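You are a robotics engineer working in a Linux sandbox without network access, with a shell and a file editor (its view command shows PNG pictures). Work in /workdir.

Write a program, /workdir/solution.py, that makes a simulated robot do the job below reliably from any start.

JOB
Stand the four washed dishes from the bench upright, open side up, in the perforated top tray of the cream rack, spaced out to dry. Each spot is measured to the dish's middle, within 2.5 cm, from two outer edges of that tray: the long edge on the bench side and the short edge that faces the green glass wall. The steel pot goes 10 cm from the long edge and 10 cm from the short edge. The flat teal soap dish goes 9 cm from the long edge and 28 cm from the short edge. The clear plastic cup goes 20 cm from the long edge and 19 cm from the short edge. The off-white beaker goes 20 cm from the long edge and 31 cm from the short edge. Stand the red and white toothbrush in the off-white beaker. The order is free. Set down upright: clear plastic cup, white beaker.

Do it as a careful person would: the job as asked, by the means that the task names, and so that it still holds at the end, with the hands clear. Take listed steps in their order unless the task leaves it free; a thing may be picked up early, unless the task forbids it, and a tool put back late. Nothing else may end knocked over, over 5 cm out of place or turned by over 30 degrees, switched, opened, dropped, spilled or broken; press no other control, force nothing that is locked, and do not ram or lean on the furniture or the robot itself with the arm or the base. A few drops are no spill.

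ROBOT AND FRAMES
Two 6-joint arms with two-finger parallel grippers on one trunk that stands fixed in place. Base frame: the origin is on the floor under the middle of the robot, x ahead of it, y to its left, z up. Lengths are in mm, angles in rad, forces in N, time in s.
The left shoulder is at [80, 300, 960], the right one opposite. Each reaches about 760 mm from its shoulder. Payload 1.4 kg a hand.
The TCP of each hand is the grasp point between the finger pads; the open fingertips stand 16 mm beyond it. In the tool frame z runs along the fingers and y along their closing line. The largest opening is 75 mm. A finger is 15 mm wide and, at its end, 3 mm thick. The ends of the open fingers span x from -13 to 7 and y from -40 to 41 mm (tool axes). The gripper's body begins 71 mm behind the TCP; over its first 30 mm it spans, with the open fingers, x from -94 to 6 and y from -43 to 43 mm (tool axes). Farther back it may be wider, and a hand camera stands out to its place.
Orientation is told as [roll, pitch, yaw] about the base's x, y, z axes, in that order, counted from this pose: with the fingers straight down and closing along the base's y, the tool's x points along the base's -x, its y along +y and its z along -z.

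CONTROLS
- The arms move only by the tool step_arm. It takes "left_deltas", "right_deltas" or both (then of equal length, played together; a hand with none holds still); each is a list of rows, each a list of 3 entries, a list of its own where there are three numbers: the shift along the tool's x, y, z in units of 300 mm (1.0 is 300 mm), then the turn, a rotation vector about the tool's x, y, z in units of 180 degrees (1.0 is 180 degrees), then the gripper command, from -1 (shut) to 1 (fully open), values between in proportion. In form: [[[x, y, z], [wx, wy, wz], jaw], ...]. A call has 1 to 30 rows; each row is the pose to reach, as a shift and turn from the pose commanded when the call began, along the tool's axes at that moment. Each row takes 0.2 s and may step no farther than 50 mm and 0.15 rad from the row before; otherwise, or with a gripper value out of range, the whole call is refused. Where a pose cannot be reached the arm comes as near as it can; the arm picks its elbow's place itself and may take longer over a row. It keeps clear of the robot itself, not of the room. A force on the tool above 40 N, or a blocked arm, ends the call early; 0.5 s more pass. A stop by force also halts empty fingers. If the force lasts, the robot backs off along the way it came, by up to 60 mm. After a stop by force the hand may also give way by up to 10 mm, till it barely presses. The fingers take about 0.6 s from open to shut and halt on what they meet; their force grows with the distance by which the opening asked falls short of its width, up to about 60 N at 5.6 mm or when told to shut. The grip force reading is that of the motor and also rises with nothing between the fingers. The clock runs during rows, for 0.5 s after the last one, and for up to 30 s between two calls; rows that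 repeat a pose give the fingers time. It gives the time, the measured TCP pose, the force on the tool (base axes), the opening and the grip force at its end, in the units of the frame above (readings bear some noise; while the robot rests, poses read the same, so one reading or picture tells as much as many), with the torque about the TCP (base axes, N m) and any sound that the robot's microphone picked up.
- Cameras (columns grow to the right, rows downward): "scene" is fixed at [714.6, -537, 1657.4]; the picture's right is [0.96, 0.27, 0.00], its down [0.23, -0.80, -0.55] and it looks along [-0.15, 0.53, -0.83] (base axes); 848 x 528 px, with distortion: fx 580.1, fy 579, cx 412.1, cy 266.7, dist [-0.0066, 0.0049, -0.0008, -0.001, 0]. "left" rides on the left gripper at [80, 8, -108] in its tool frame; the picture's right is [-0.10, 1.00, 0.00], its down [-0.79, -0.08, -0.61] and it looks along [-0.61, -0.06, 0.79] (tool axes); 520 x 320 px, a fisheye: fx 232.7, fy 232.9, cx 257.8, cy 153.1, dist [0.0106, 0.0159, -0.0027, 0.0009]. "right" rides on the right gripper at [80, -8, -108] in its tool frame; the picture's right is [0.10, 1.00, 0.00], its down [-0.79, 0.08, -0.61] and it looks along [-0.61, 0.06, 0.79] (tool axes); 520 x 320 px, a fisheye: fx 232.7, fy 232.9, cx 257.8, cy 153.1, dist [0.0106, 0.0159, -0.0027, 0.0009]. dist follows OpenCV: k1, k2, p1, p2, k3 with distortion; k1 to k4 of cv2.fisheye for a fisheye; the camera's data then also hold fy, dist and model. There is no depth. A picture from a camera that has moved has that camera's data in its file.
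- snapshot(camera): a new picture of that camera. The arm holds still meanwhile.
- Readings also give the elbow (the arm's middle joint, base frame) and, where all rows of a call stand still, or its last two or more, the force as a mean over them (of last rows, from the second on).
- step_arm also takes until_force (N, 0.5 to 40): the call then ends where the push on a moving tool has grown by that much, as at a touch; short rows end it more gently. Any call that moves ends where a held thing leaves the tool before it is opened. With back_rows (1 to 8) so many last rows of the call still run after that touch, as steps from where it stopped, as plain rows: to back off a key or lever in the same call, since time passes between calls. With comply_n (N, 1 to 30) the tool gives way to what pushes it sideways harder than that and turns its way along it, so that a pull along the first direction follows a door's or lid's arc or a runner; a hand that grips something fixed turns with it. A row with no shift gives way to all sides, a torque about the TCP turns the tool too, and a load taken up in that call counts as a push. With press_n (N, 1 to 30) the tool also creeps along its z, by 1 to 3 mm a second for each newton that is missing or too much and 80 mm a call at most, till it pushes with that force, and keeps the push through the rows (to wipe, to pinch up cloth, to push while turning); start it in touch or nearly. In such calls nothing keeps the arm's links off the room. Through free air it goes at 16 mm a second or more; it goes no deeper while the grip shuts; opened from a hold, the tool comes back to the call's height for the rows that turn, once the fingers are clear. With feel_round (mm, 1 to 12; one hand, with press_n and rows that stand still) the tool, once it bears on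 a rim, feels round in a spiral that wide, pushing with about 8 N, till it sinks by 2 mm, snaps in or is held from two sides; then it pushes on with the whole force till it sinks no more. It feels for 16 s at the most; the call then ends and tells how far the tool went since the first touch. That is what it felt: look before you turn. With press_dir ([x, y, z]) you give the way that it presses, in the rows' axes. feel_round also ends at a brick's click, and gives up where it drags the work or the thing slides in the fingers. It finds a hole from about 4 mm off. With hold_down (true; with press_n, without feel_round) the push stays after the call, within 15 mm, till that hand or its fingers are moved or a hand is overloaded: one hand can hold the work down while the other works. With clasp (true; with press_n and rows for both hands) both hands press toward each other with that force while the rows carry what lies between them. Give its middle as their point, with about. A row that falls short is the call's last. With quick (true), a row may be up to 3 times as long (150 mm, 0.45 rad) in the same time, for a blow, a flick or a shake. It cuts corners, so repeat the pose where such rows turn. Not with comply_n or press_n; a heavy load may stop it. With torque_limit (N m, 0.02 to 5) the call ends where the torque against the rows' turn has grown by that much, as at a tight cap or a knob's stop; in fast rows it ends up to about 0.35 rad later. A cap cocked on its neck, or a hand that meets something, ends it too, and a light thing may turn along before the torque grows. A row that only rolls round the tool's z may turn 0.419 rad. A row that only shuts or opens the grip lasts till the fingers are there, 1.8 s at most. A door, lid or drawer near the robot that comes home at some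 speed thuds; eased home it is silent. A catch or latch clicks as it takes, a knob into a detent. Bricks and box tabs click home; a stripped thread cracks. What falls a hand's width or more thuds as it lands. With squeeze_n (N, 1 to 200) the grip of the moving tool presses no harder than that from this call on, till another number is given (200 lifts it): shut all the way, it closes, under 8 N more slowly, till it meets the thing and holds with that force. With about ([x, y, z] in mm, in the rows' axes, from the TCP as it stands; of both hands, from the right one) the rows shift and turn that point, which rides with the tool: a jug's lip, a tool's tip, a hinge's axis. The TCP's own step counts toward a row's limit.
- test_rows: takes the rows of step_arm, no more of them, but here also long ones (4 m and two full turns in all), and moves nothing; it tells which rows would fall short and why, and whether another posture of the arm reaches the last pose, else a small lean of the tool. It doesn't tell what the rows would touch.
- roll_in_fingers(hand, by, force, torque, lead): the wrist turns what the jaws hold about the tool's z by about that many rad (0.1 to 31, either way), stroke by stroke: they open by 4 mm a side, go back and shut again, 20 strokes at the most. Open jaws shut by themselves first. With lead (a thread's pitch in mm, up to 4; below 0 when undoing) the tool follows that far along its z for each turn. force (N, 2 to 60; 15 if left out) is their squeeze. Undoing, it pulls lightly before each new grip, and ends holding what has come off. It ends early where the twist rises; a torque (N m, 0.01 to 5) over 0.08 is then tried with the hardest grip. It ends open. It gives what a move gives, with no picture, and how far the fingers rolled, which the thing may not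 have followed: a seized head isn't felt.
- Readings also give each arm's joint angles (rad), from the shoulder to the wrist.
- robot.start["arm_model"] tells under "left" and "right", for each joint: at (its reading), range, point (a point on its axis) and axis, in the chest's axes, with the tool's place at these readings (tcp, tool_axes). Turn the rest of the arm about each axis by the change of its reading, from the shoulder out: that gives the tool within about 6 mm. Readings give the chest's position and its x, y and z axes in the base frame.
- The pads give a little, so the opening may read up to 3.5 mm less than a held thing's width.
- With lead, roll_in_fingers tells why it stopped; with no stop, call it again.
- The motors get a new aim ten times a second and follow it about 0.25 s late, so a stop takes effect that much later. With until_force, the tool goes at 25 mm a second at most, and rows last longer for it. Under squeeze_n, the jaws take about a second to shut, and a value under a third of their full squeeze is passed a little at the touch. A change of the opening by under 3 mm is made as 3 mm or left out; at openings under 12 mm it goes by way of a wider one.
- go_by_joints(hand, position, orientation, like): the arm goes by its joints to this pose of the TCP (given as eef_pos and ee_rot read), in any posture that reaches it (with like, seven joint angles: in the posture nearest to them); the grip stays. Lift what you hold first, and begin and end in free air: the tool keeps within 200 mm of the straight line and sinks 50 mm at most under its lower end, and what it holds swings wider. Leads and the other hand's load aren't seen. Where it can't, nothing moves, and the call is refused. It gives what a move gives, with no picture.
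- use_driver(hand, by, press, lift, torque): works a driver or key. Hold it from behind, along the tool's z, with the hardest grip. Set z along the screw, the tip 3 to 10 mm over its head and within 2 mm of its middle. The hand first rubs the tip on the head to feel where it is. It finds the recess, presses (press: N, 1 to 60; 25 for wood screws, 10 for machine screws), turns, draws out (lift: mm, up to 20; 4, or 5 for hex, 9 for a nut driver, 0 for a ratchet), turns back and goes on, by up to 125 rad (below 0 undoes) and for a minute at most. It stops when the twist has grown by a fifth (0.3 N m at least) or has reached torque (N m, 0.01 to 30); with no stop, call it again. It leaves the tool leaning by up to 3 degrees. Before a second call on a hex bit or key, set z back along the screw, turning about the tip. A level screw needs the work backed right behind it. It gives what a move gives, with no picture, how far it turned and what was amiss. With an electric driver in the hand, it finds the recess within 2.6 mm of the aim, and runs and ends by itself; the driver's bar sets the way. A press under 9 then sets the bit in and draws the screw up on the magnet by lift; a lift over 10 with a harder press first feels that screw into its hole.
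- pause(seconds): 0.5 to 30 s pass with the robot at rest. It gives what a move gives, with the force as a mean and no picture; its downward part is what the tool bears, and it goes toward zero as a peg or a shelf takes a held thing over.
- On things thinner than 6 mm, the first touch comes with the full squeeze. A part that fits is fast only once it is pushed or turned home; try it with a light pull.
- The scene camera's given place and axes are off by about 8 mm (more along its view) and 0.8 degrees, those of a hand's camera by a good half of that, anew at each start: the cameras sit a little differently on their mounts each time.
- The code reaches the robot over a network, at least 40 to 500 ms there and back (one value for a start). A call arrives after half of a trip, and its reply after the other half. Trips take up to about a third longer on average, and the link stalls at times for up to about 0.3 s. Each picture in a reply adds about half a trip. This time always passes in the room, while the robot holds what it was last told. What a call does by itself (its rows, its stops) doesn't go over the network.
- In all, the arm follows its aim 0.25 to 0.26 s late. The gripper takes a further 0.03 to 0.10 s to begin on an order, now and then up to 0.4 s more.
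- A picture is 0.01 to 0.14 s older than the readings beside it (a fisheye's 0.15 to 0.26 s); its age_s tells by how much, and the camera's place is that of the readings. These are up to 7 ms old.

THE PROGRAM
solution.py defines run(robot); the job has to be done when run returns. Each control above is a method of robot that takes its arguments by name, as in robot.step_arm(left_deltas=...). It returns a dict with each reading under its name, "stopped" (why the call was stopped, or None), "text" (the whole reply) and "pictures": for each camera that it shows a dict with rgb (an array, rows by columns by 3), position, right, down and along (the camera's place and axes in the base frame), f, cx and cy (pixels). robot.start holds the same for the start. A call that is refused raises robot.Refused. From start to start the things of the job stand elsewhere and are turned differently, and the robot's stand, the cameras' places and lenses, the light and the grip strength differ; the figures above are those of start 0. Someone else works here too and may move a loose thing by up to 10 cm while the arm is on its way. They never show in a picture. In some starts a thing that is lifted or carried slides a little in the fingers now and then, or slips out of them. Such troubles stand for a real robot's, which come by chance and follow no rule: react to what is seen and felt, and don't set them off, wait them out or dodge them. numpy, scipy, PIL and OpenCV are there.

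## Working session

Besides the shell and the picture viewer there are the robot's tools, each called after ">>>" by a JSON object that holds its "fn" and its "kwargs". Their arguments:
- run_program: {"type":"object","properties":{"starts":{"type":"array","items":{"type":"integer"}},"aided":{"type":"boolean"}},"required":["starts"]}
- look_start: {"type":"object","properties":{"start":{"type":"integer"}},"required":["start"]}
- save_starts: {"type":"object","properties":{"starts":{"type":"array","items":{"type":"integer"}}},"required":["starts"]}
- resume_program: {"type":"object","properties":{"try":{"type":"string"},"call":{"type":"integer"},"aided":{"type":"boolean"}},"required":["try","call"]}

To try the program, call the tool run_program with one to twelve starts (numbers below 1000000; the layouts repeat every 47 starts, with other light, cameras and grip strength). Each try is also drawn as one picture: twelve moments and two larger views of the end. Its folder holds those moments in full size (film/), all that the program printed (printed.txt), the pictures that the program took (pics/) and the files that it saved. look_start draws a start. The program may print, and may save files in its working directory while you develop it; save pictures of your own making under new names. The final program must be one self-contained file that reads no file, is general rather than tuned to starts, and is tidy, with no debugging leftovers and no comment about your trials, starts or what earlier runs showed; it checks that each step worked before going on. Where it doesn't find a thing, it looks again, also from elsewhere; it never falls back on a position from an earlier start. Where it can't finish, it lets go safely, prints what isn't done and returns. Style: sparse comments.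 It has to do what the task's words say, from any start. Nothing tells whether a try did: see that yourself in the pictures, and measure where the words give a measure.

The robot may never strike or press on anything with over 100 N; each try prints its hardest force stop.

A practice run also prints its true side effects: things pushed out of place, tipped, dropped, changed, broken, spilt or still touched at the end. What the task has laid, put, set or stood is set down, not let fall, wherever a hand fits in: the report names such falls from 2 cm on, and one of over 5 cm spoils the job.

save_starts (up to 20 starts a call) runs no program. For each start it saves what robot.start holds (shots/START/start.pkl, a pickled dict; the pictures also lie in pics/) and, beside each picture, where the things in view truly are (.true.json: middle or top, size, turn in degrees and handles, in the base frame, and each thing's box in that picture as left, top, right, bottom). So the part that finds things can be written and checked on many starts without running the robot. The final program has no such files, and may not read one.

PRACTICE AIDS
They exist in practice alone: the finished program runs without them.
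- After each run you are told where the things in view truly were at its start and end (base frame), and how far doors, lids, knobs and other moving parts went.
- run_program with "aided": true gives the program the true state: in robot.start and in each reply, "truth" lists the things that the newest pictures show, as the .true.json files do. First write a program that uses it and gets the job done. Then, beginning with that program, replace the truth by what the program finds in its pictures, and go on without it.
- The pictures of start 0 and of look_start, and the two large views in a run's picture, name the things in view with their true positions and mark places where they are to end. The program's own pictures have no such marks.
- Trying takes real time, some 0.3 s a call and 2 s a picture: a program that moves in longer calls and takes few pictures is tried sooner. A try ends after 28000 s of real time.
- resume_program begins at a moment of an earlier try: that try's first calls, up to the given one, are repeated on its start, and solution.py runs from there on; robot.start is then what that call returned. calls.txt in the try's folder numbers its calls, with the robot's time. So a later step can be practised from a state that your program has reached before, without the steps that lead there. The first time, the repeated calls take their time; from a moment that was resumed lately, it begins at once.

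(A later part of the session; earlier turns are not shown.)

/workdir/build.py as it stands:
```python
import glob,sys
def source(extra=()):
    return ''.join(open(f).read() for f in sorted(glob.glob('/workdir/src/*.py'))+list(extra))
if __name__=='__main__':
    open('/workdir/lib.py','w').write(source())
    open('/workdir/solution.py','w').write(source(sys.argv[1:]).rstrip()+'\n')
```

```bash
cd /workdir; awk -F'[# ]' '$2>=44 && $2<=128' runs/056_start9434/dbg.txt | grep -v agreed | cut -c1-175; echo; grep -E 'PLAN|grip 0' runs/056_start{34,81,128}/dbg.txt | cut -c1-170
```

```text
#44    send 18 miss [-0.5 -1.   0.9] F [4.6, -3.7, 3.1] gap 30.8
#45 SURVEY [('dish', [261.0, 251.0, -20.0], 'err [0.  0.  0.5] tilt 0/0'), ('beaker', [305.0, 93.0, -20.0], 'err [ 0.6 -0.5 -0.8] tilt 0/0'), ('pot', [288.0, -210.0, -20.0], '
#45 PLAN soap dish ('right', 'firm True open 31 place 0.0 tilt 50 askew 30', [-32.0, -61.0, 19.0])
#46    send 14 miss [-0.8  0.2  2.4] F [2.5, 0.0, 1.5] gap 30.8
#47    send 6 miss [-2.  -1.5 -2.6] F [-10.6, -1.4, 1.5] gap 30.8
#49 unchanged 0.65 [258.0, -60.0, 15.0]
#49 fit 1 soap dish q 0.58 seen 31 ev 14.1 moved [-4.5 -2.2  1.7  0.   0.  -0.2] err [-4.5 -2.2  2.2] tilt 0/0
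#50    send 2 miss [1.  0.4 0.7] F [-9.9, -2.0, 1.5] gap 30.8
#52 unchanged 0.69 [258.0, -60.0, 15.0]
#52 fit 1 soap dish q 0.58 seen 30 ev 13.8 moved [-1.6 -0.4 -0.3  0.   0.  -0.2] err [-6.1 -2.6  1.9] tilt 0/0
#53    send 2 miss [-0.6  0.8 -0.7] F [-11.0, -3.1, 1.6] gap 30.8
#54    send 3 miss [1.7 0.6 4.7] F [-10.3, -1.8, 2.4] gap 30.8
#55    send 2 miss [1.6 1.3 4.2] F [-15.1, -1.1, 2.6] gap 30.6
#56    send 1 miss [1.9 0.1 4.4] F [-1.5, -0.5, 3.1] gap 30.6
#57    send 1 miss [1.7 0.3 4.2] F [4.5, 0.5, 4.4] gap 30.6
#58    send 1 miss [ 0.4 -0.9 -1.3] F [-9.0, -1.0, 2.0] gap 11.2
#58 grip 0 gap 11.2 F 20.9 miss [ 0.4 -0.9 -1.3]
#59 STOPPED stopped in row 3 (right hand): the held thing left the tool; the commanded pose is now the measured one
#59 TEXT ['stopped in row 3 (right hand): the held thing left the tool; the commanded pose is now the measured one']
#59 the right arm was stopped: stopped in row 3 (right hand): the held thing left the tool; the commanded pose is now the measured one
#60    send 4 miss [ -6.3  -1.1 -18.7] F [-0.6, -0.7, -2.3] gap 2.2
#62 fit 2 soap dish q 0.26 seen 46 ev 5.4 moved [ 22.9 -14.3  -6.4  -9.6 -10.2 -11.6] err [-8.8 10.6 -9.8] tilt 36/29
#62 fit 2 soap dish q 0.43 seen 45 ev 13.3 moved [ 30.  -18.7  -2.    1.2   0.7 -26.7] err [-1.7  2.5 -6.2] tilt 36/31
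#63    send 12 miss [1.4 1.9 3.9] F [9.8, 1.8, 0.3] gap 2.2
#64    send 6 miss [-0.2 -1.6 -3.8] F [-7.1, -0.3, -0.3] gap 2.2
#66 fit 2 soap dish q 0.59 seen 24 ev 11.5 moved [ 7.9  0.5  6.6  5.7  1.4 -2.4] err [ 4.6  0.8 -1.6] tilt 3/4
#66 fit 2 soap dish q 0.58 seen 26 ev 12.0 moved [ 8.3 -0.5  8.3  5.3  3.1  2.6] err [ 5.4 -0.2  0.1] tilt 3/5
#66 unchanged 0.64 [258.0, -60.0, 15.0]
#67    send 5 miss [ 3.2 -3.1 14.5] F [1.8, 0.1, -0.4] gap 2.2
#69 fit 2 soap dish q 0.62 seen 36 ev 17.8 moved [-7.   0.7 -0.3 -0.1 -4.  -0.8] err [1.7 1.  0.7] tilt 7/8
#69 fit 2 soap dish q 0.62 seen 36 ev 17.7 moved [-7.   0.5 -0.2  0.  -4.1 -0.7] err [1.6 0.6 0.7] tilt 7/9
#69 unchanged 0.51 [258.0, -60.0, 15.0]
#70    send 3 miss [ 0.2 -2.3  7.3] F [6.9, 0.6, -2.4] gap 2.2
#72 fit 2 soap dish q 0.62 seen 36 ev 17.7 moved [ 1.2  1.3 -1.6  0.5  0.   0.1] err [-0.5  2.6 -1.3] tilt 8/10
#72 fit 2 soap dish q 0.62 seen 36 ev 17.7 moved [ 1.4  1.5 -1.7  0.5 -0.1  0.1] err [-0.3  2.9 -1.4] tilt 8/10
#72 unchanged 0.51 [258.0, -60.0, 15.0]
#73    send 8 miss [ 0.1 -0.8  6.2] F [-15.4, -1.0, -2.3] gap 2.2
#74    send 3 miss [-3.9 -2.  -9.4] F [11.5, 0.7, 0.2] gap 2.2
#76 fit 2 soap dish q 0.60 seen 34 ev 16.1 moved [ 1.   1.4 -0.8 -0.1 -0.3  0.3] err [-0.5  2.7 -2.5] tilt 7/9
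#76 fit 2 soap dish q 0.60 seen 34 ev 16.1 moved [ 1.3  1.7 -0.9 -0.2 -0.7  0.3] err [-0.2  3.  -2.6] tilt 7/9
#76 unchanged 0.53 [258.0, -60.0, 15.0]
#77    send 2 miss [-1.3 -0.  -4.1] F [13.8, 1.5, 0.7] gap 2.2
#78    send 4 miss [-0.5 -0.5  0.8] F [-1.9, -0.4, -0.4] gap 2.2
#79    send 3 miss [ 0.3 -0.2  2.6] F [8.5, 0.6, 0.1] gap 2.2
#80    send 2 miss [-0.8 -0.6  1.9] F [-14.9, -1.6, 0.5] gap 2.2
#81    send 2 miss [1.  0.1 3.7] F [0.6, 0.4, 1.6] gap 2.2
#82    send 1 miss [-1.   0.   0.1] F [-9.0, -2.0, -0.8] gap 2.2
#82 down [ 0.   0.1 -3.2]
#83    send 4 miss [ 1.5  0.2 -0.7] F [7.2, 0.6, 1.7] gap 31.3
#83 grip 31 gap 31.3 F 0.0 miss [ 1.5  0.2 -0.7]
#84    send 3 miss [3.7 0.  3.2] F [6.5, 1.3, 0.4] gap 31.3
#85    send 2 miss [ 0.4  0.3 -0.3] F [11.6, 1.6, 0.8] gap 31.3
#86    send 4 miss [ 0.5 -0.2 -0.5] F [7.4, 1.8, 0.3] gap 31.3
#86 grip 31 gap 31.3 F 0.0 miss [ 0.5 -0.2 -0.5]
#87    send 3 miss [-2.4  0.2 -1.7] F [5.3, 1.0, -0.8] gap 31.3
#88    send 4 miss [-0.4  0.8 -0.6] F [3.3, 0.1, -1.2] gap 31.3
#89    send 15 miss [-1.2  0.1 -0.1] F [3.2, -1.3, 3.0] gap 31.3
#90 SURVEY [('dish', [201.0, 164.0, -10.0], 'err [ 4.7 -8.2 10.2] tilt 0/10'), ('beaker', [305.0, 93.0, -20.0], 'err [ 0.8 -0.5 -0.8] tilt 0/0'), ('pot', [288.0, -210.0, -20.0
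#90 PLAN soap dish ('right', 'firm True open 31 place 0.0 tilt 37 askew 0', [1.0, -61.0, 23.0])
#91    send 12 miss [-3.5  1.5 -1. ] F [-7.8, 2.0, -2.0] gap 31.3
#92    send 6 miss [-1.1 -1.6 -0.1] F [-4.2, -0.4, 1.2] gap 31.3
#94 unchanged 0.61 [258.0, -60.0, 15.0]
#94 fit 1 soap dish q 0.40 seen 16 ev 4.5 moved [ -5.6  -4.5 -11.6   0.2   0.5   3. ] err [ -0.1 -10.4  -2.3] tilt 0/10
#94 the soap dish is not where it seemed to be
#95    send 4 miss [-0.9 -1.2  0.2] F [-6.0, -0.9, 0.0] gap 31.3
#95 grip 31 gap 31.3 F 0.1 miss [-0.9 -1.2  0.2]
#96    send 4 miss [4.4 0.1 5.8] F [8.2, 0.5, -0.7] gap 31.3
#97    send 4 miss [ 1.6  0.7 -0. ] F [0.6, -0.1, -0.7] gap 31.3
#98    send 15 miss [ 1.8 -0.2  3.2] F [5.4, -2.4, 3.9] gap 31.3
#99 SURVEY [('dish', [196.0, 171.0, -20.0], 'err [ 0.4 -0.3  0.5] tilt 0/0'), ('beaker', [305.0, 93.0, -20.0], 'err [ 0.8 -0.4 -0.8] tilt 0/0'), ('pot', [288.0, -210.0, -20.0]
#99 PLAN soap dish ('right', 'firm True open 31 place 0.0 tilt 35 askew 0', [-8.0, 61.0, 23.0])
#100    send 12 miss [-0.6 -0.4 -1.4] F [-11.3, -0.5, -2.3] gap 31.3
#101    send 6 miss [-0.8 -0.3 -1.6] F [-10.6, -3.2, 0.0] gap 31.3
#103 fit 1 soap dish q 0.64 seen 17 ev 9.4 moved [-1.2  1.6 -0.5  0.   0.  -2. ] err [ 1.4 -2.   0. ] tilt 0/0
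#104    send 3 miss [-0.2  0.6 -1.3] F [-10.1, -1.3, 0.6] gap 31.3
#106 fit 1 soap dish q 0.63 seen 12 ev 6.7 moved [-1.6  1.9  0.5  0.   0.   1.1] err [ 2.7 -4.1  0.5] tilt 0/0
#107    send 2 miss [ 2.6 -0.1  1.8] F [-15.1, -2.0, 0.3] gap 31.3
#108    send 1 miss [ 2.2 -0.2  1.6] F [-6.8, -1.5, -0.3] gap 31.3
#109    send 1 miss [1.1 0.6 1.2] F [-1.1, 0.0, 1.1] gap 31.3
#110    send 3 miss [-0.9  0.6  0.2] F [-15.3, -2.0, 0.4] gap 31.3
#111    send 1 miss [0.4 1.  0.2] F [-1.1, -0.1, 1.2] gap 2.0
#111 grip 0 gap 2.0 F 22.5 miss [0.4 1.  0.2]
#112    send 10 miss [-2.1 -0.5 -4.8] F [-7.5, -0.7, -2.8] gap 2.0
#114 fit 2 soap dish q 0.56 seen 46 ev 19.7 moved [-2.7 -4.9  4.1 -7.3  1.3  0.9] err [-0.1  1.1 -1.3] tilt 6/7
#114 fit 2 soap dish q 0.56 seen 46 ev 19.8 moved [-2.8 -5.1  4.1 -7.5  1.3  1.3] err [ 0.   1.2 -1.4] tilt 6/7
#114 unchanged 0.6 [258.0, -60.0, 15.0]
#115    send 10 miss [-1.6 -0.5 -0.1] F [6.9, 3.0, -0.1] gap 2.0
#116    send 4 miss [-3.5 -0.3  1.8] F [6.2, 3.6, 0.0] gap 2.0
#118 fit 2 soap dish q 0.56 seen 48 ev 20.5 moved [-0.6 -0.7 -0.4 -0.3  0.2  0.6] err [-0.   1.3 -1.7] tilt 2/0
#118 fit 2 soap dish q 0.56 seen 48 ev 20.6 moved [-0.8 -1.1 -0.9 -0.9 -0.4  1.9] err [ 0.3  1.5 -2.2] tilt 2/1
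#119    send 1 miss [-3.2 -0.6  1.9] F [-0.4, 0.1, -0.4] gap 2.0
#120    send 6 miss [0.6 1.8 1.5] F [0.2, 1.1, 1.9] gap 2.0
#121    send 1 miss [-0.7  1.  -2.3] F [-2.2, -1.6, 0.6] gap 2.0
#122    send 1 miss [-0.8  0.7 -2.3] F [-5.3, -3.5, -0.5] gap 2.0
#123    send 1 miss [ 0.2 -0.3 -1.7] F [1.0, 2.7, -0.3] gap 2.0
#124    send 3 miss [0.1 0.1 0.9] F [-0.8, 1.1, 0.7] gap 2.0
#125    send 1 miss [1.8 0.4 2.1] F [1.1, 1.8, 1.3] gap 2.0
#126    send 1 miss [3.9 1.8 3.8] F [-0.6, 0.2, 1.5] gap 2.0
#127    send 1 miss [ 1.  -0.3  0.4] F [-0.3, 1.4, 2.1] gap 2.0
#127 down [ 4.9  1.4 -2.8]
#128    send 4 miss [ 1.  -0.7 -0.3] F [-0.1, 1.0, 1.3] gap 31.0
#128 grip 31 gap 31.0 F 0.0 miss [ 1.  -0.7 -0.3]

runs/056_start34/dbg.txt:#38 PLAN soap dish ('right', 'firm True open 31 place 0.0 tilt 52 askew 30', [-24.0, -65.0, 20.0])
runs/056_start34/dbg.txt:#51 grip 0 gap 2.0 F 25.5 miss [ 1.4  0.3 -0.6]
runs/056_start81/dbg.txt:#37 PLAN soap dish ('right', 'firm True open 31 place 0.0 tilt 52 askew 30', [-24.0, -65.0, 20.0])
runs/056_start81/dbg.txt:#50 grip 0 gap 0.0 F 17.4 miss [-1.3 -0.3 -5.4]
runs/056_start81/dbg.txt:#55 PLAN soap dish ('right', 'firm True open 31 place 0.0 tilt 49 askew 30', [-4.0, 66.0, 19.0])
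runs/056_start81/dbg.txt:#68 grip 0 gap 2.2 F 27.3 miss [-0.6  0.5 -5.2]
runs/056_start128/dbg.txt:#36 PLAN soap dish ('right', 'firm True open 31 place 0.0 tilt 52 askew 30', [-24.0, -65.0, 20.0])
runs/056_start128/dbg.txt:#49 grip 0 gap 1.9 F 26.5 miss [0.7 0.7 0.4]
```

```bash
cd /workdir && python3 build.py && wc -l solution.py && awk 'length>120{print FILENAME": "FNR": "length}' solution.py; python3 -m pyflakes solution.py 2>&1 | head; cat judge.py; cat ends.py
```

```text
1661 solution.py
solution.py: 1498: 122
python3.13: No module named pyflakes
import numpy as np
SPOT=dict(pot=(100,100),dish=(90,280),cup=(200,190),beaker=(200,310))
def judge(s,tray,yaw,pot,dish,cup,beaker,brush):
    a=np.radians(yaw+90); R=np.array([[np.cos(a),-np.sin(a)],[np.sin(a),np.cos(a)]]); out=[]; worst=0
    for k,p in zip(SPOT,(pot,dish,cup,beaker)):
        x,y=(np.array(p[:2])-tray)@R; d=np.array([133-x,y+190]); e=np.hypot(*(d-SPOT[k])); worst=max(worst,e)
        out.append(f'{k} {d[0]:.0f}/{d[1]:.0f} ({e:.0f})')
    print(s,' '.join(out),f'| worst {worst:.0f} | brush {np.hypot(*(np.array(brush[:2])-beaker[:2])):.0f} off beaker, z {brush[2]}')
import sys,glob,json,cv2,numpy as np
tiles=[]
for r in sorted(glob.glob(f'runs/{sys.argv[1]}_start*')):
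    f=sorted(glob.glob(r+'/pics/*_scene.png'))[-1]; im=cv2.imread(f)
    import solution as S
    j=json.load(open(f[:-3]+'json')); j['rgb']=im[...,::-1]
    try:
        v=S.View(j); c=v.project(np.array([[410.,0,860]]))[0]
    except Exception as e:
        c=np.array([300,260]); print(e,list(j))
    x=int(np.clip(c[0]-130,0,im.shape[1]-260)); y=int(np.clip(c[1]-130,0,im.shape[0]-260))
    t=cv2.resize(im[y:y+260,x:x+260],(390,390),interpolation=cv2.INTER_CUBIC)
    cv2.putText(t,r.split('start')[1],(5,20),0,.7,(0,255,255),2); tiles.append(t)
while len(tiles)%4: tiles.append(0*tiles[0])
cv2.imwrite('v/ends.png',np.vstack([np.hstack(tiles[i:i+4]) for i in range(0,len(tiles),4)]))
```

```bash
cd /workdir; ls; ls runs 2>/dev/null | tail
```

```text
V.pkl
__pycache__
an1.pkl
an1.py
an2.py
an3.py
an4.py
an5.py
brushviews.pkl
build.py
cal.pkl
cams.pkl
creep.py
dbg.py
dbg.txt
droptest.py
ed.py
ends.py
far.pkl
geo.py
ik.py
judge.py
kin.py
lat.py
lib.py
lib_old.py
logs.py
newcal.pkl
pics
res_cfg.py
resume.py
runs
sheet.py
shots
sights.pkl
sol_048.py
solution.py
src
src_023
src_024pre
src_033
src_045
src_047
src_048
start0
strip.py
t_24.py
t_b1.py
t_b2.py
t_b3.py
t_b4.py
t_b5.py
t_b6.py
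t_brushviews.py
t_cal.py
t_cal2.py
t_corner.py
t_depth.py
t_dims.py
t_dims2.py
t_dish.py
t_dish2.py
t_dishplan.py
t_fake.py
t_far.py
t_find.py
t_fing.py
t_fing2.py
t_fr.py
t_fr2.py
t_g.py
t_grips.py
t_ht.py
t_id.py
t_id2.py
t_lie.py
t_lie2.py
t_moves.py
t_order.py
t_park.py
t_park2.py
t_plan.py
t_plan2.py
t_pot.py
t_pres.py
t_prop.py
t_reach.py
t_reach2.py
t_reach3.py
t_reach4.py
t_reg.py
t_rim.py
t_rim2.py
t_rim3.py
t_s.py
t_s10.py
t_s11.py
t_s12.py
t_s2.py
t_s3.py
t_s4.py
t_s5.py
t_s6.py
t_s7.py
t_s8.py
t_s9.py
t_search.py
t_show.py
t_sights.py
t_slide.py
t_slip.py
t_surv.py
t_surv0.py
t_tip.py
t_tip2.py
t_track.py
t_tray.py
t_tray2.py
t_tray3.py
t_var.py
t_vp.py
t_wall.py
trace.py
v
verb.py
x_far.py
x_fric.py
053_start5349
054_start5349
055_start5300
055_start5496
055_start5741
055_start9434
056_start128
056_start34
056_start81
056_start9434
```

```bash
cd /workdir && sed -n 1,420p solution.py
```

```text
"""Stand the washed dishes in the rack's top tray and the toothbrush in the beaker.

The holes in the tray serve as a calibration target for the cameras and both arms. The things are found
by fitting their outlines to the pictures, and each grasp is chosen so that the hand is clear both where
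it takes the thing and where it sets it down. Lengths are in mm; poses are 4x4 matrices in the base frame.
"""
import collections
import contextlib
import copy
import functools
import itertools

import cv2
import numpy as np
from scipy import ndimage
from scipy.optimize import least_squares
from scipy.spatial.transform import Rotation

X, Y, Z = range(3)
BENCH_Z, TRAY_Z, RIM_Z = 800.0, 820.0, 851.0
TRAY_HALF = np.array([133.0, 190.0])
BENCH_EDGE, GLASS_WALL = 162.0, -690.0  # along the tray's x and y
HOLE_PITCH = 10.5
HOLES = np.array([(i, j) for i in range(-9, 10) for j in range(-14, 15) if (i + j) % 2 == 0])


# ---------------------------------------------------------------- poses

def shift(*xyz):
    offset = np.stack(np.broadcast_arrays(*xyz), -1) if len(xyz) == 3 else np.asarray(xyz[0], float)
    pose = np.tile(np.eye(4), offset.shape[:-1] + (1, 1))
    pose[..., :3, 3] = offset
    return pose


def turn(axis, angle):
    angle = np.asarray(angle, float)
    i, j = (axis + 1) % 3, (axis + 2) % 3
    pose = np.tile(np.eye(4), angle.shape + (1, 1))
    pose[..., i, i] = pose[..., j, j] = np.cos(angle)
    pose[..., j, i] = np.sin(angle)
    pose[..., i, j] = -np.sin(angle)
    return pose


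def twist(vector):
    """The pose of a shift (first three entries) and a rotation vector (last three)."""
    pose = shift(vector[..., :3])
    pose[..., :3, :3] = Rotation.from_rotvec(vector[..., 3:]).as_matrix()
    return pose


def untwist(pose):
    return np.concatenate([pose[..., :3, 3], Rotation.from_matrix(pose[..., :3, :3]).as_rotvec()], -1)


def inverse(pose):
    back = np.tile(np.eye(4), pose.shape[:-2] + (1, 1))
    back[..., :3, :3] = np.swapaxes(pose[..., :3, :3], -1, -2)
    back[..., :3, 3] = -(back[..., :3, :3] @ pose[..., :3, 3:])[..., 0]
    return back


def apply(pose, points):
    return points @ np.swapaxes(pose[..., :3, :3], -1, -2) + pose[..., None, :3, 3]


def origin(pose):
    return pose[..., :3, 3]


def heading(pose):
    return np.arctan2(pose[..., 1, 0], pose[..., 0, 0])


def norm(vectors):
    return np.sqrt((vectors * vectors).sum(-1))


def ramp(value, low, high):
    return np.clip((value - low) / (high - low), 0, 1)


def grid(*axes):
    return np.stack(np.meshgrid(*axes, indexing="ij"), -1).reshape(-1, len(axes)).astype(float)


# ---------------------------------------------------------------- arm model

UPPER_ARM, FOREARM, FOREARM_BEND = 264.0, np.hypot(245, 60), np.arctan2(60, 245)
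FINGERS_DOWN = np.diag([-1.0, 1.0, -1.0, 1.0])
WRIST_TO_TOOL = turn(Y, np.pi / 2) @ shift(44, 0, 166.3)
JOINT_LOW = np.array([-2.3, -1.45, 0.42, -1.46, -1.44, -1.98])
JOINT_HIGH = np.array([2.3, 1.95, 2.95, 1.46, 1.44, 1.98])
OPEN = 75.0
TIP = 16.5


def link_frames(side, q):
    """Shoulder, elbow, forearm's end, wrist and tool for joints (swing, shoulder, elbow, pitch, yaw, roll)."""
    shoulder = shift(60, 300 * side, 960) @ turn(Z, q[..., 0]) @ shift(20, 0, 0) @ turn(Y, q[..., 1])
    elbow = shoulder @ shift(0, 0, UPPER_ARM) @ turn(Y, q[..., 2] - np.pi / 2)
    end = elbow @ shift(245, 0, 60) @ turn(Y, q[..., 3])
    wrist = end @ shift(74, 0, 0) @ turn(Z, q[..., 4]) @ turn(X, q[..., 5])
    return shoulder, elbow, end, wrist, wrist @ WRIST_TO_TOOL


def forward(side, q):
    return link_frames(side, q)[-1]


def solve_joints(side, tool):
    """Joints for a tool pose; out of reach the elbow comes out nearly straight, which is past its limit."""
    wrist = tool @ inverse(WRIST_TO_TOOL)
    x, y, z = np.moveaxis(origin(wrist) - [60, 300 * side, 960], -1, 0)
    swing = np.arctan2(y, x)
    axes = turn(Z, -swing) @ wrist
    pitch = np.arctan2(-axes[..., 2, 0], axes[..., 0, 0])
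    out, up = np.hypot(x, y) - 20 - 74 * np.cos(pitch), z + 74 * np.sin(pitch)
    cosine = (out ** 2 + up ** 2 - UPPER_ARM ** 2 - FOREARM ** 2) / (2 * UPPER_ARM * FOREARM)
    bend = np.arccos(np.clip(cosine, -1, 0.993))
    shoulder = np.arctan2(out, up) - np.arctan2(FOREARM * np.sin(bend), UPPER_ARM + FOREARM * np.cos(bend))
    elbow = bend + FOREARM_BEND
    return np.stack([swing, shoulder, elbow, pitch - shoulder - elbow + np.pi / 2,
                     np.arcsin(np.clip(axes[..., 1, 0], -1, 1)), np.arctan2(-axes[..., 1, 2], axes[..., 1, 1])], -1)


def finger_balls():
    """Balls (x, y, z, radius) that fill one wedge-shaped finger, y counted from its pad."""
    balls = []
    for z in (15, 12, 8, 3, -3, -10, -18, -27, -37, -48):
        radius = np.interp(z, [-50, -10, TIP], [13.5, 3.0, 1.5])
        pad = np.interp(z, [-55, -10], [3, 0])
        back = np.interp(z, [-48, -42, TIP], [-94, -63, -7])
        count = int((7 - back) / max(2.2 * radius, 6)) + 1
        balls += [(x, pad + radius, z, radius) for x in np.linspace(7 - radius, back + radius, count)]
    return np.array(balls)


FINGER = finger_balls()
PALM = np.array([(x, y, -74, 14) for x in (-81, -56, -32, -8) for y in (-32, 0, 32)]
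                + [(-44, 0, -102, 30), (-44, 0, -135, 30), (-44, 0, -166, 34), (-82, 0, -95, 18)], float)


def hand_balls(side, gap, camera=True):
    finger = FINGER + [0, gap / 2, 0, 0]
    stalk = [(x, 5 * side, -122, 7) for x in (0, 16, 32, 48, 64)] + [(84, 8 * side, -121, 17)]
    return np.vstack([finger, finger * [1, -1, 1, 1], PALM] + ([stalk] if camera else []))


LINK_BALLS = [np.array(balls, float) for balls in (
    [(0, 0, z, 42) for z in (0, 55, 110, 165, 220, 264)],
    [(x, 0, min(x, 60), 38) for x in (45, 95, 145, 195)],
    [(0, 0, 0, 42), (74, 0, 55, 42)])]


def placed(pose, balls):
    radii = np.broadcast_to(balls[:, 3:], pose.shape[:-2] + (len(balls), 1))
    return np.concatenate([apply(pose, balls[:, :3]), radii], -1)


def arm_balls(side, q, gap, upper_arm=False):
    frames = link_frames(side, q)
    parts = [placed(frame, balls) for frame, balls in zip(frames, LINK_BALLS)][0 if upper_arm else 1:]
    return np.concatenate(parts + [placed(frames[-1], hand_balls(side, gap))], -2)


# ---------------------------------------------------------------- pictures

WALLS = np.vstack([grid(np.linspace(-132, 132, 34), [-189, 189], np.arange(-9, 27, 7), [5]),
                   grid([-132, 132], np.linspace(-189, 189, 48), np.arange(-9, 27, 7), [5])])


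class View:
    """A picture with its camera. Channels: log brightness, warmth and greenness."""

    def __init__(self, picture):
        self.pose = shift(picture["position"])
        axes = np.array([picture["right"], picture["down"], picture["along"]], float).T
        self.pose[:3, :3] = Rotation.from_matrix(axes).as_matrix()
        self.focal = np.array([picture["f"], picture.get("fy", picture["f"])])
        self.centre = np.array([picture["cx"], picture["cy"]])
        self.dist = np.array(picture["dist"], float)
        self.fisheye = picture["model"] == "fisheye"
        red, green, blue = np.moveaxis(np.log(picture["rgb"].astype(np.float32) + 12), -1, 0)
        self.channels = np.dstack([(red + green + blue) / 3, red - blue, green - (red + blue) / 2])
        self.edge_maps, self.changed = {}, 1
        self.clear = np.zeros(red.shape, np.uint8)
        self.clear[2:-2, 2:-2] = 1
        if self.fisheye:
            rows, columns = np.indices(red.shape)
            self.clear[np.hypot(columns - self.centre[0], rows - self.centre[1]) > 1.08 * self.focal[0]] = 0

    def at(self, pose):
        view = copy.copy(self)
        view.pose = pose
        return view

    def project(self, points):
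        local = (points - origin(self.pose)) @ self.pose[:3, :3]
        x, y, z = np.moveaxis(local, -1, 0)
        if self.fisheye:
            off_axis = np.hypot(x, y) + 1e-9
            angle = np.minimum(np.arctan2(off_axis, z), 1.6)
            scale = angle * np.polyval([*self.dist[::-1], 1], angle * angle) / off_axis
            return np.stack([x * scale, y * scale], -1) * self.focal + self.centre
        k1, k2, p1, p2, k3 = self.dist
        x, y = (np.clip(value / np.maximum(z, 1), -1.5, 1.5) for value in (x, y))
        r2 = x * x + y * y
        scale = np.polyval([k3, k2, k1, 1], r2)
        return np.stack([x * scale + 2 * p1 * x * y + p2 * (r2 + 2 * x * x),
                         y * scale + 2 * p2 * x * y + p1 * (r2 + 2 * y * y)], -1) * self.focal + self.centre

    def sample(self, image, pixels):
        flat = pixels.reshape(-1, pixels.shape[-2], 2).astype(np.float32)
        values = cv2.remap(image, flat, None, cv2.INTER_LINEAR)
        return values.reshape(pixels.shape[:-1] + image.shape[2:])

    def edges(self, blur, shading):
        """Gradients across and down the picture, scaled so that every clear edge peaks near one."""
        if (blur, shading) not in self.edge_maps:
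            smooth = cv2.GaussianBlur(self.channels, (0, 0), blur) * np.float32([shading, 2.5, 2])
            across, down = (cv2.Sobel(smooth, -1, *order, scale=1 / 8) for order in ((1, 0), (0, 1)))
            window = np.ones((2 * round(2 * blur) + 1,) * 2, np.uint8)
            scale = cv2.dilate(np.sqrt((across ** 2 + down ** 2).sum(-1)), window)[..., None] + 0.022 / blur
            self.edge_maps[blur, shading] = across / scale, down / scale
        return self.edge_maps[blur, shading]

    def red(self):
        """How far each pixel is red; at the edge of something red it passes one half."""
        colour = cv2.GaussianBlur(self.channels, (0, 0), 0.7) - np.median(self.channels, (0, 1))
        red = np.minimum(colour[..., 1], -colour[..., 2])
        return ramp(red / np.maximum(cv2.dilate(red, np.ones((5, 5), np.uint8)), 0.16), 0.25, 0.65)

    def compare(self, earlier):
        """Mark where the picture differs from an earlier one of the same camera."""
        change = cv2.GaussianBlur(self.channels - earlier.channels, (0, 0), 1.0)
        change = norm((change - np.median(change, (0, 1))) * np.float32([1, 2.5, 2]))
        self.changed = np.maximum(ramp(cv2.dilate(change, np.ones((3, 3), np.uint8)), 0.06, 0.12), 1 - earlier.clear)

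    def sees(self, points):
        return self.sample(self.clear, self.project(points)) > 0

    def hide(self, balls, margin=2.0):
        """Leave out the part of the picture that these balls cover."""
        self.clear = self.clear.copy()
        local = apply(inverse(self.pose), balls[:, :3])
        size = self.focal[0] * (1.25 * balls[:, 3] + margin) / (norm(local) if self.fisheye else local[:, Z])
        for pixel, radius, depth in zip(self.project(balls[:, :3]), size, local[:, Z]):
            if depth > 20:
                cv2.circle(self.clear, tuple(np.round(pixel).astype(int).tolist()), int(radius + 1), 0, -1)
        return self

    def hide_thing(self, thing, pose):
        self.clear = self.clear.copy()
        outline = cv2.convexHull(self.project(apply(pose, thing.balls[:, :3])).round().astype(np.int32))
        cv2.fillConvexPoly(self.clear, outline, 0)
        cv2.polylines(self.clear, [outline], True, 0, 7)
        return self

    def facing(self, target, tray, things):
        """A copy without the tray's walls and the things that stand in front of this point."""
        view, eye = self.at(self.pose), origin(self.pose)
        walls = placed(tray, WALLS)
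        view.hide(walls[norm(walls[:, :3] - eye) < norm(target - eye) - 10], 0.5)
        for thing, pose in things.items():
            if norm(apply(pose, thing.anchor[None])[0] - eye) < norm(target - eye):
                view.hide_thing(thing, pose)
        return view


# ---------------------------------------------------------------- the tray as a calibration target

def dark_spots(view, tray, reach):
    """Centres, in the plane of the tray's floor, of the round dark spots within reach of its middle."""
    steps = np.arange(-reach, reach + 1.0)
    pixels = view.project(apply(tray, grid(steps, steps, [0]))).reshape(len(steps), len(steps), 2)
    plane = view.sample(view.channels[..., 0] - 0.3 * view.channels[..., 1], pixels)
    fine = cv2.GaussianBlur(plane, (0, 0), 2.3)
    depth = cv2.GaussianBlur(plane, (0, 0), 5) - fine
    xx, yy, xy = (cv2.Sobel(fine, -1, *order) for order in ((0, 2), (2, 0), (1, 1)))
    is_round = np.hypot(xx - yy, 2 * xy) < 0.55 * (xx + yy)
    peaks = (depth == ndimage.maximum_filter(depth, 9)) & (depth > 0.015) & is_round
    i, j = np.nonzero((peaks & (view.sample(view.clear, pixels) > 0))[1:-1, 1:-1]) + np.ones((2, 1), int)

    def vertex(before, after):
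        return (before - after) / (2 * (before + after - 2 * depth[i, j]) - 1e-9)

    return np.stack([steps[i] + vertex(depth[i - 1, j], depth[i + 1, j]),
                     steps[j] + vertex(depth[i, j - 1], depth[i, j + 1]), 0 * i], -1)


def nearest_holes(spots):
    diagonal = np.round(spots[:, :2] @ [[1, 1], [1, -1]] / (2 * HOLE_PITCH))
    holes = diagonal @ [[1, 1], [1, -1]]
    return holes, norm(spots[:, :2] - holes * HOLE_PITCH)


def on_floor(holes):
    return np.c_[holes * HOLE_PITCH, np.zeros(len(holes))]


def lattice_links(spots, tolerance):
    """Which pairs of spots are neighbouring holes. The lower shelf's holes look closer together and are left out."""
    excess = norm(spots[:, None] - spots) - 1.41 * HOLE_PITCH
    links = abs(excess) < tolerance
    return links & ((links.sum(1) >= 4) & ((excess < -tolerance - 1).sum(1) < 3))[:, None]


def number_holes(view, found):
    """The lattice repeats, so its outermost rows have to tell which hole is which. Gives what register does."""
    smooth = cv2.GaussianBlur(view.channels, (0, 0), 0.9) * np.float32([1, 2.5, 2])
    floor = on_floor(HOLES)
    crosses = floor + np.array([(0, 0, 0), (9, 0, 0), (0, 9, 0), (-9, 0, 0), (0, -9, 0)])[:, None]

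    def support(step):
        seen = view.at(shift(*step * HOLE_PITCH, 0) @ view.pose)
        at_rim = floor + (origin(seen.pose) - floor) * (RIM_Z - TRAY_Z) / seen.pose[Z, 3]
        visible = seen.sees(floor) & (abs(at_rim[:, :2]) < TRAY_HALF - 8).all(1)
        colours = seen.sample(smooth, seen.project(crosses))
        stands_out = ramp(norm(colours[0] - (colours[1:3] + colours[3:]) / 2).min(0), 0.05, 0.12)
        dark = np.array([tuple(hole) in found for hole in HOLES - step])
        return (visible * (1.2 * stands_out + 0.4 * dark - 0.6)).sum(), seen.pose, (visible * (1.6 * dark - 0.6)).sum()

    steps = [np.array(step) for step in itertools.product(range(-7, 8), repeat=2) if sum(step) % 2 == 0]
    return max(map(support, steps), key=lambda result: result[0])[1:]


def register(view, tray):
    """The camera's pose in the tray's frame and the number of holes that speak for it, or None."""
    spots = dark_spots(view, tray, 235)
    if len(spots) < 40:
        return None
    apart = norm(spots[:, None] - spots)
    in_lattice = lattice_links(spots, 2.8 if view.fisheye else 1.6).any(1)
    seed = np.argmax((apart[:, in_lattice] < 45).sum(1) * in_lattice - 0.04 * norm(spots))
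    given = view.at(inverse(tray) @ view.pose)
    pixels, rays = given.project(spots), spots - origin(given.pose)
    start = shift(on_floor(nearest_holes(spots)[0])[seed] - spots[seed]) @ given.pose
    rays = rays @ start[:3, :3]

    def pairs(change):
        pose = start @ twist(change)
        down = rays @ pose[:3, :3].T
        return nearest_holes(origin(pose) - down * (pose[Z, 3] / down[:, Z:]))

    spread = np.array([8, 8, 12, 0.015, 0.015, 0.015]) * (4 if view.fisheye else 1)
    change = np.zeros(6)
    for radius in (25, 35, 50, 70, 100, 150, 500, 500):
        holes, miss = pairs(change)
        used = (apart[seed] < radius) & (miss < (4 if radius < 60 else 2.5))
        if used.sum() < 4:
            return None
        change = least_squares(
            lambda c: np.r_[2 * (view.at(start @ twist(c)).project(on_floor(holes[used])) - pixels[used]).ravel(),
                            c / spread], change, loss="soft_l1", x_scale=spread).x
    holes, miss = pairs(change)
    pose, votes = number_holes(view.at(start @ twist(change)), {tuple(hole) for hole in holes[miss < 2].astype(int)})
    return (pose, votes) if votes > 60 else None


def find_tray(view):
    """The tray's pose: its x points across the long edge to the bench, its y away from the green wall."""
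    area = shift(430, 0, TRAY_Z)
    spots = dark_spots(view, area, 430)[:, :2]
    neighbours = lattice_links(spots, 1.3)
    inner = neighbours.any(1)
    if inner.sum() < 20:
        return None
    links = (spots[:, None] - spots)[neighbours]
    yaw = np.angle(-np.exp(4j * np.arctan2(links[:, 1], links[:, 0])).sum()) / 4
    middle = area @ shift(*np.median(spots[inner], 0), 0)
    fits = []
    for quarter in (-1, 0, 1):
        guess = middle @ turn(Z, yaw + quarter * np.pi / 2)
        fit = register(view, guess) if guess[:2, X] @ origin(guess)[:2] > 0 else None
        if fit:
            fits.append(fit)
    if not fits:
        return None
    seen = view.pose @ inverse(max(fits, key=lambda fit: fit[1])[0])
    ray = origin(seen) - origin(view.pose)
    return shift(origin(seen) + ray * (TRAY_Z - seen[Z, 3]) / ray[Z]) @ turn(Z, heading(seen))


# ---------------------------------------------------------------- the things

RUN = 4


class Tub:
    """An open vessel. Its plan is a rectangle (half sides: core) grown by a radius; its origin is under its middle."""

    shading = 1.0

    def __init__(self, name, height, top, foot, lip, spot, tint, squeeze, core=(0, 0), tinted=(0.3, 0.7)):
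        self.name, self.height, self.top, self.foot, self.lip = name, height, top, foot, lip
        self.spot, self.tint, self.squeeze, self.core = spot, tint, squeeze, np.array(core, float)
        self.is_round = not any(core)
        self.flare = np.arctan2(top - foot, height)
        self.anchor = np.array([0, 0, height / 2])
        self.size = top + norm(self.core)
        self.body = np.vstack([self.ring(12, share * self.radius(z), z)[0] for share in tinted
                               for z in (0.3 * height, 0.75 * height)])
        shell = [self.ring(24, self.radius(z) - 3, z)[0] for z in np.linspace(3, height - 3, 2 + int(height > 30))]
        self.balls = np.c_[np.vstack(shell), np.full(24 * len(shell), 3.0)]
        self.rests = turn(Z, np.radians([0] if self.is_round else np.arange(0, 180, 9)))
        on_its_side = shift(-height / 2, 0, foot) @ turn(Y, np.pi / 2 - self.flare)
        self.tipped = turn(Z, np.radians(np.arange(0, 360, 12))) @ on_its_side if height > self.size else []

    def radius(self, z):
        return self.foot + (self.top - self.foot) * np.clip(z / self.height, 0, 1)

    def ring(self, count, radius, z):
        """Points round the vessel and the outward directions there."""
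        angle = (np.arange(count) + 0.5) * 2 * np.pi / count
        far = np.stack([np.cos(angle), np.sin(angle)], -1) * (self.core + self.top) * 1.1
        core = np.clip(far, -self.core, self.core)
        outward = (far - core) / norm(far - core)[:, None]
```

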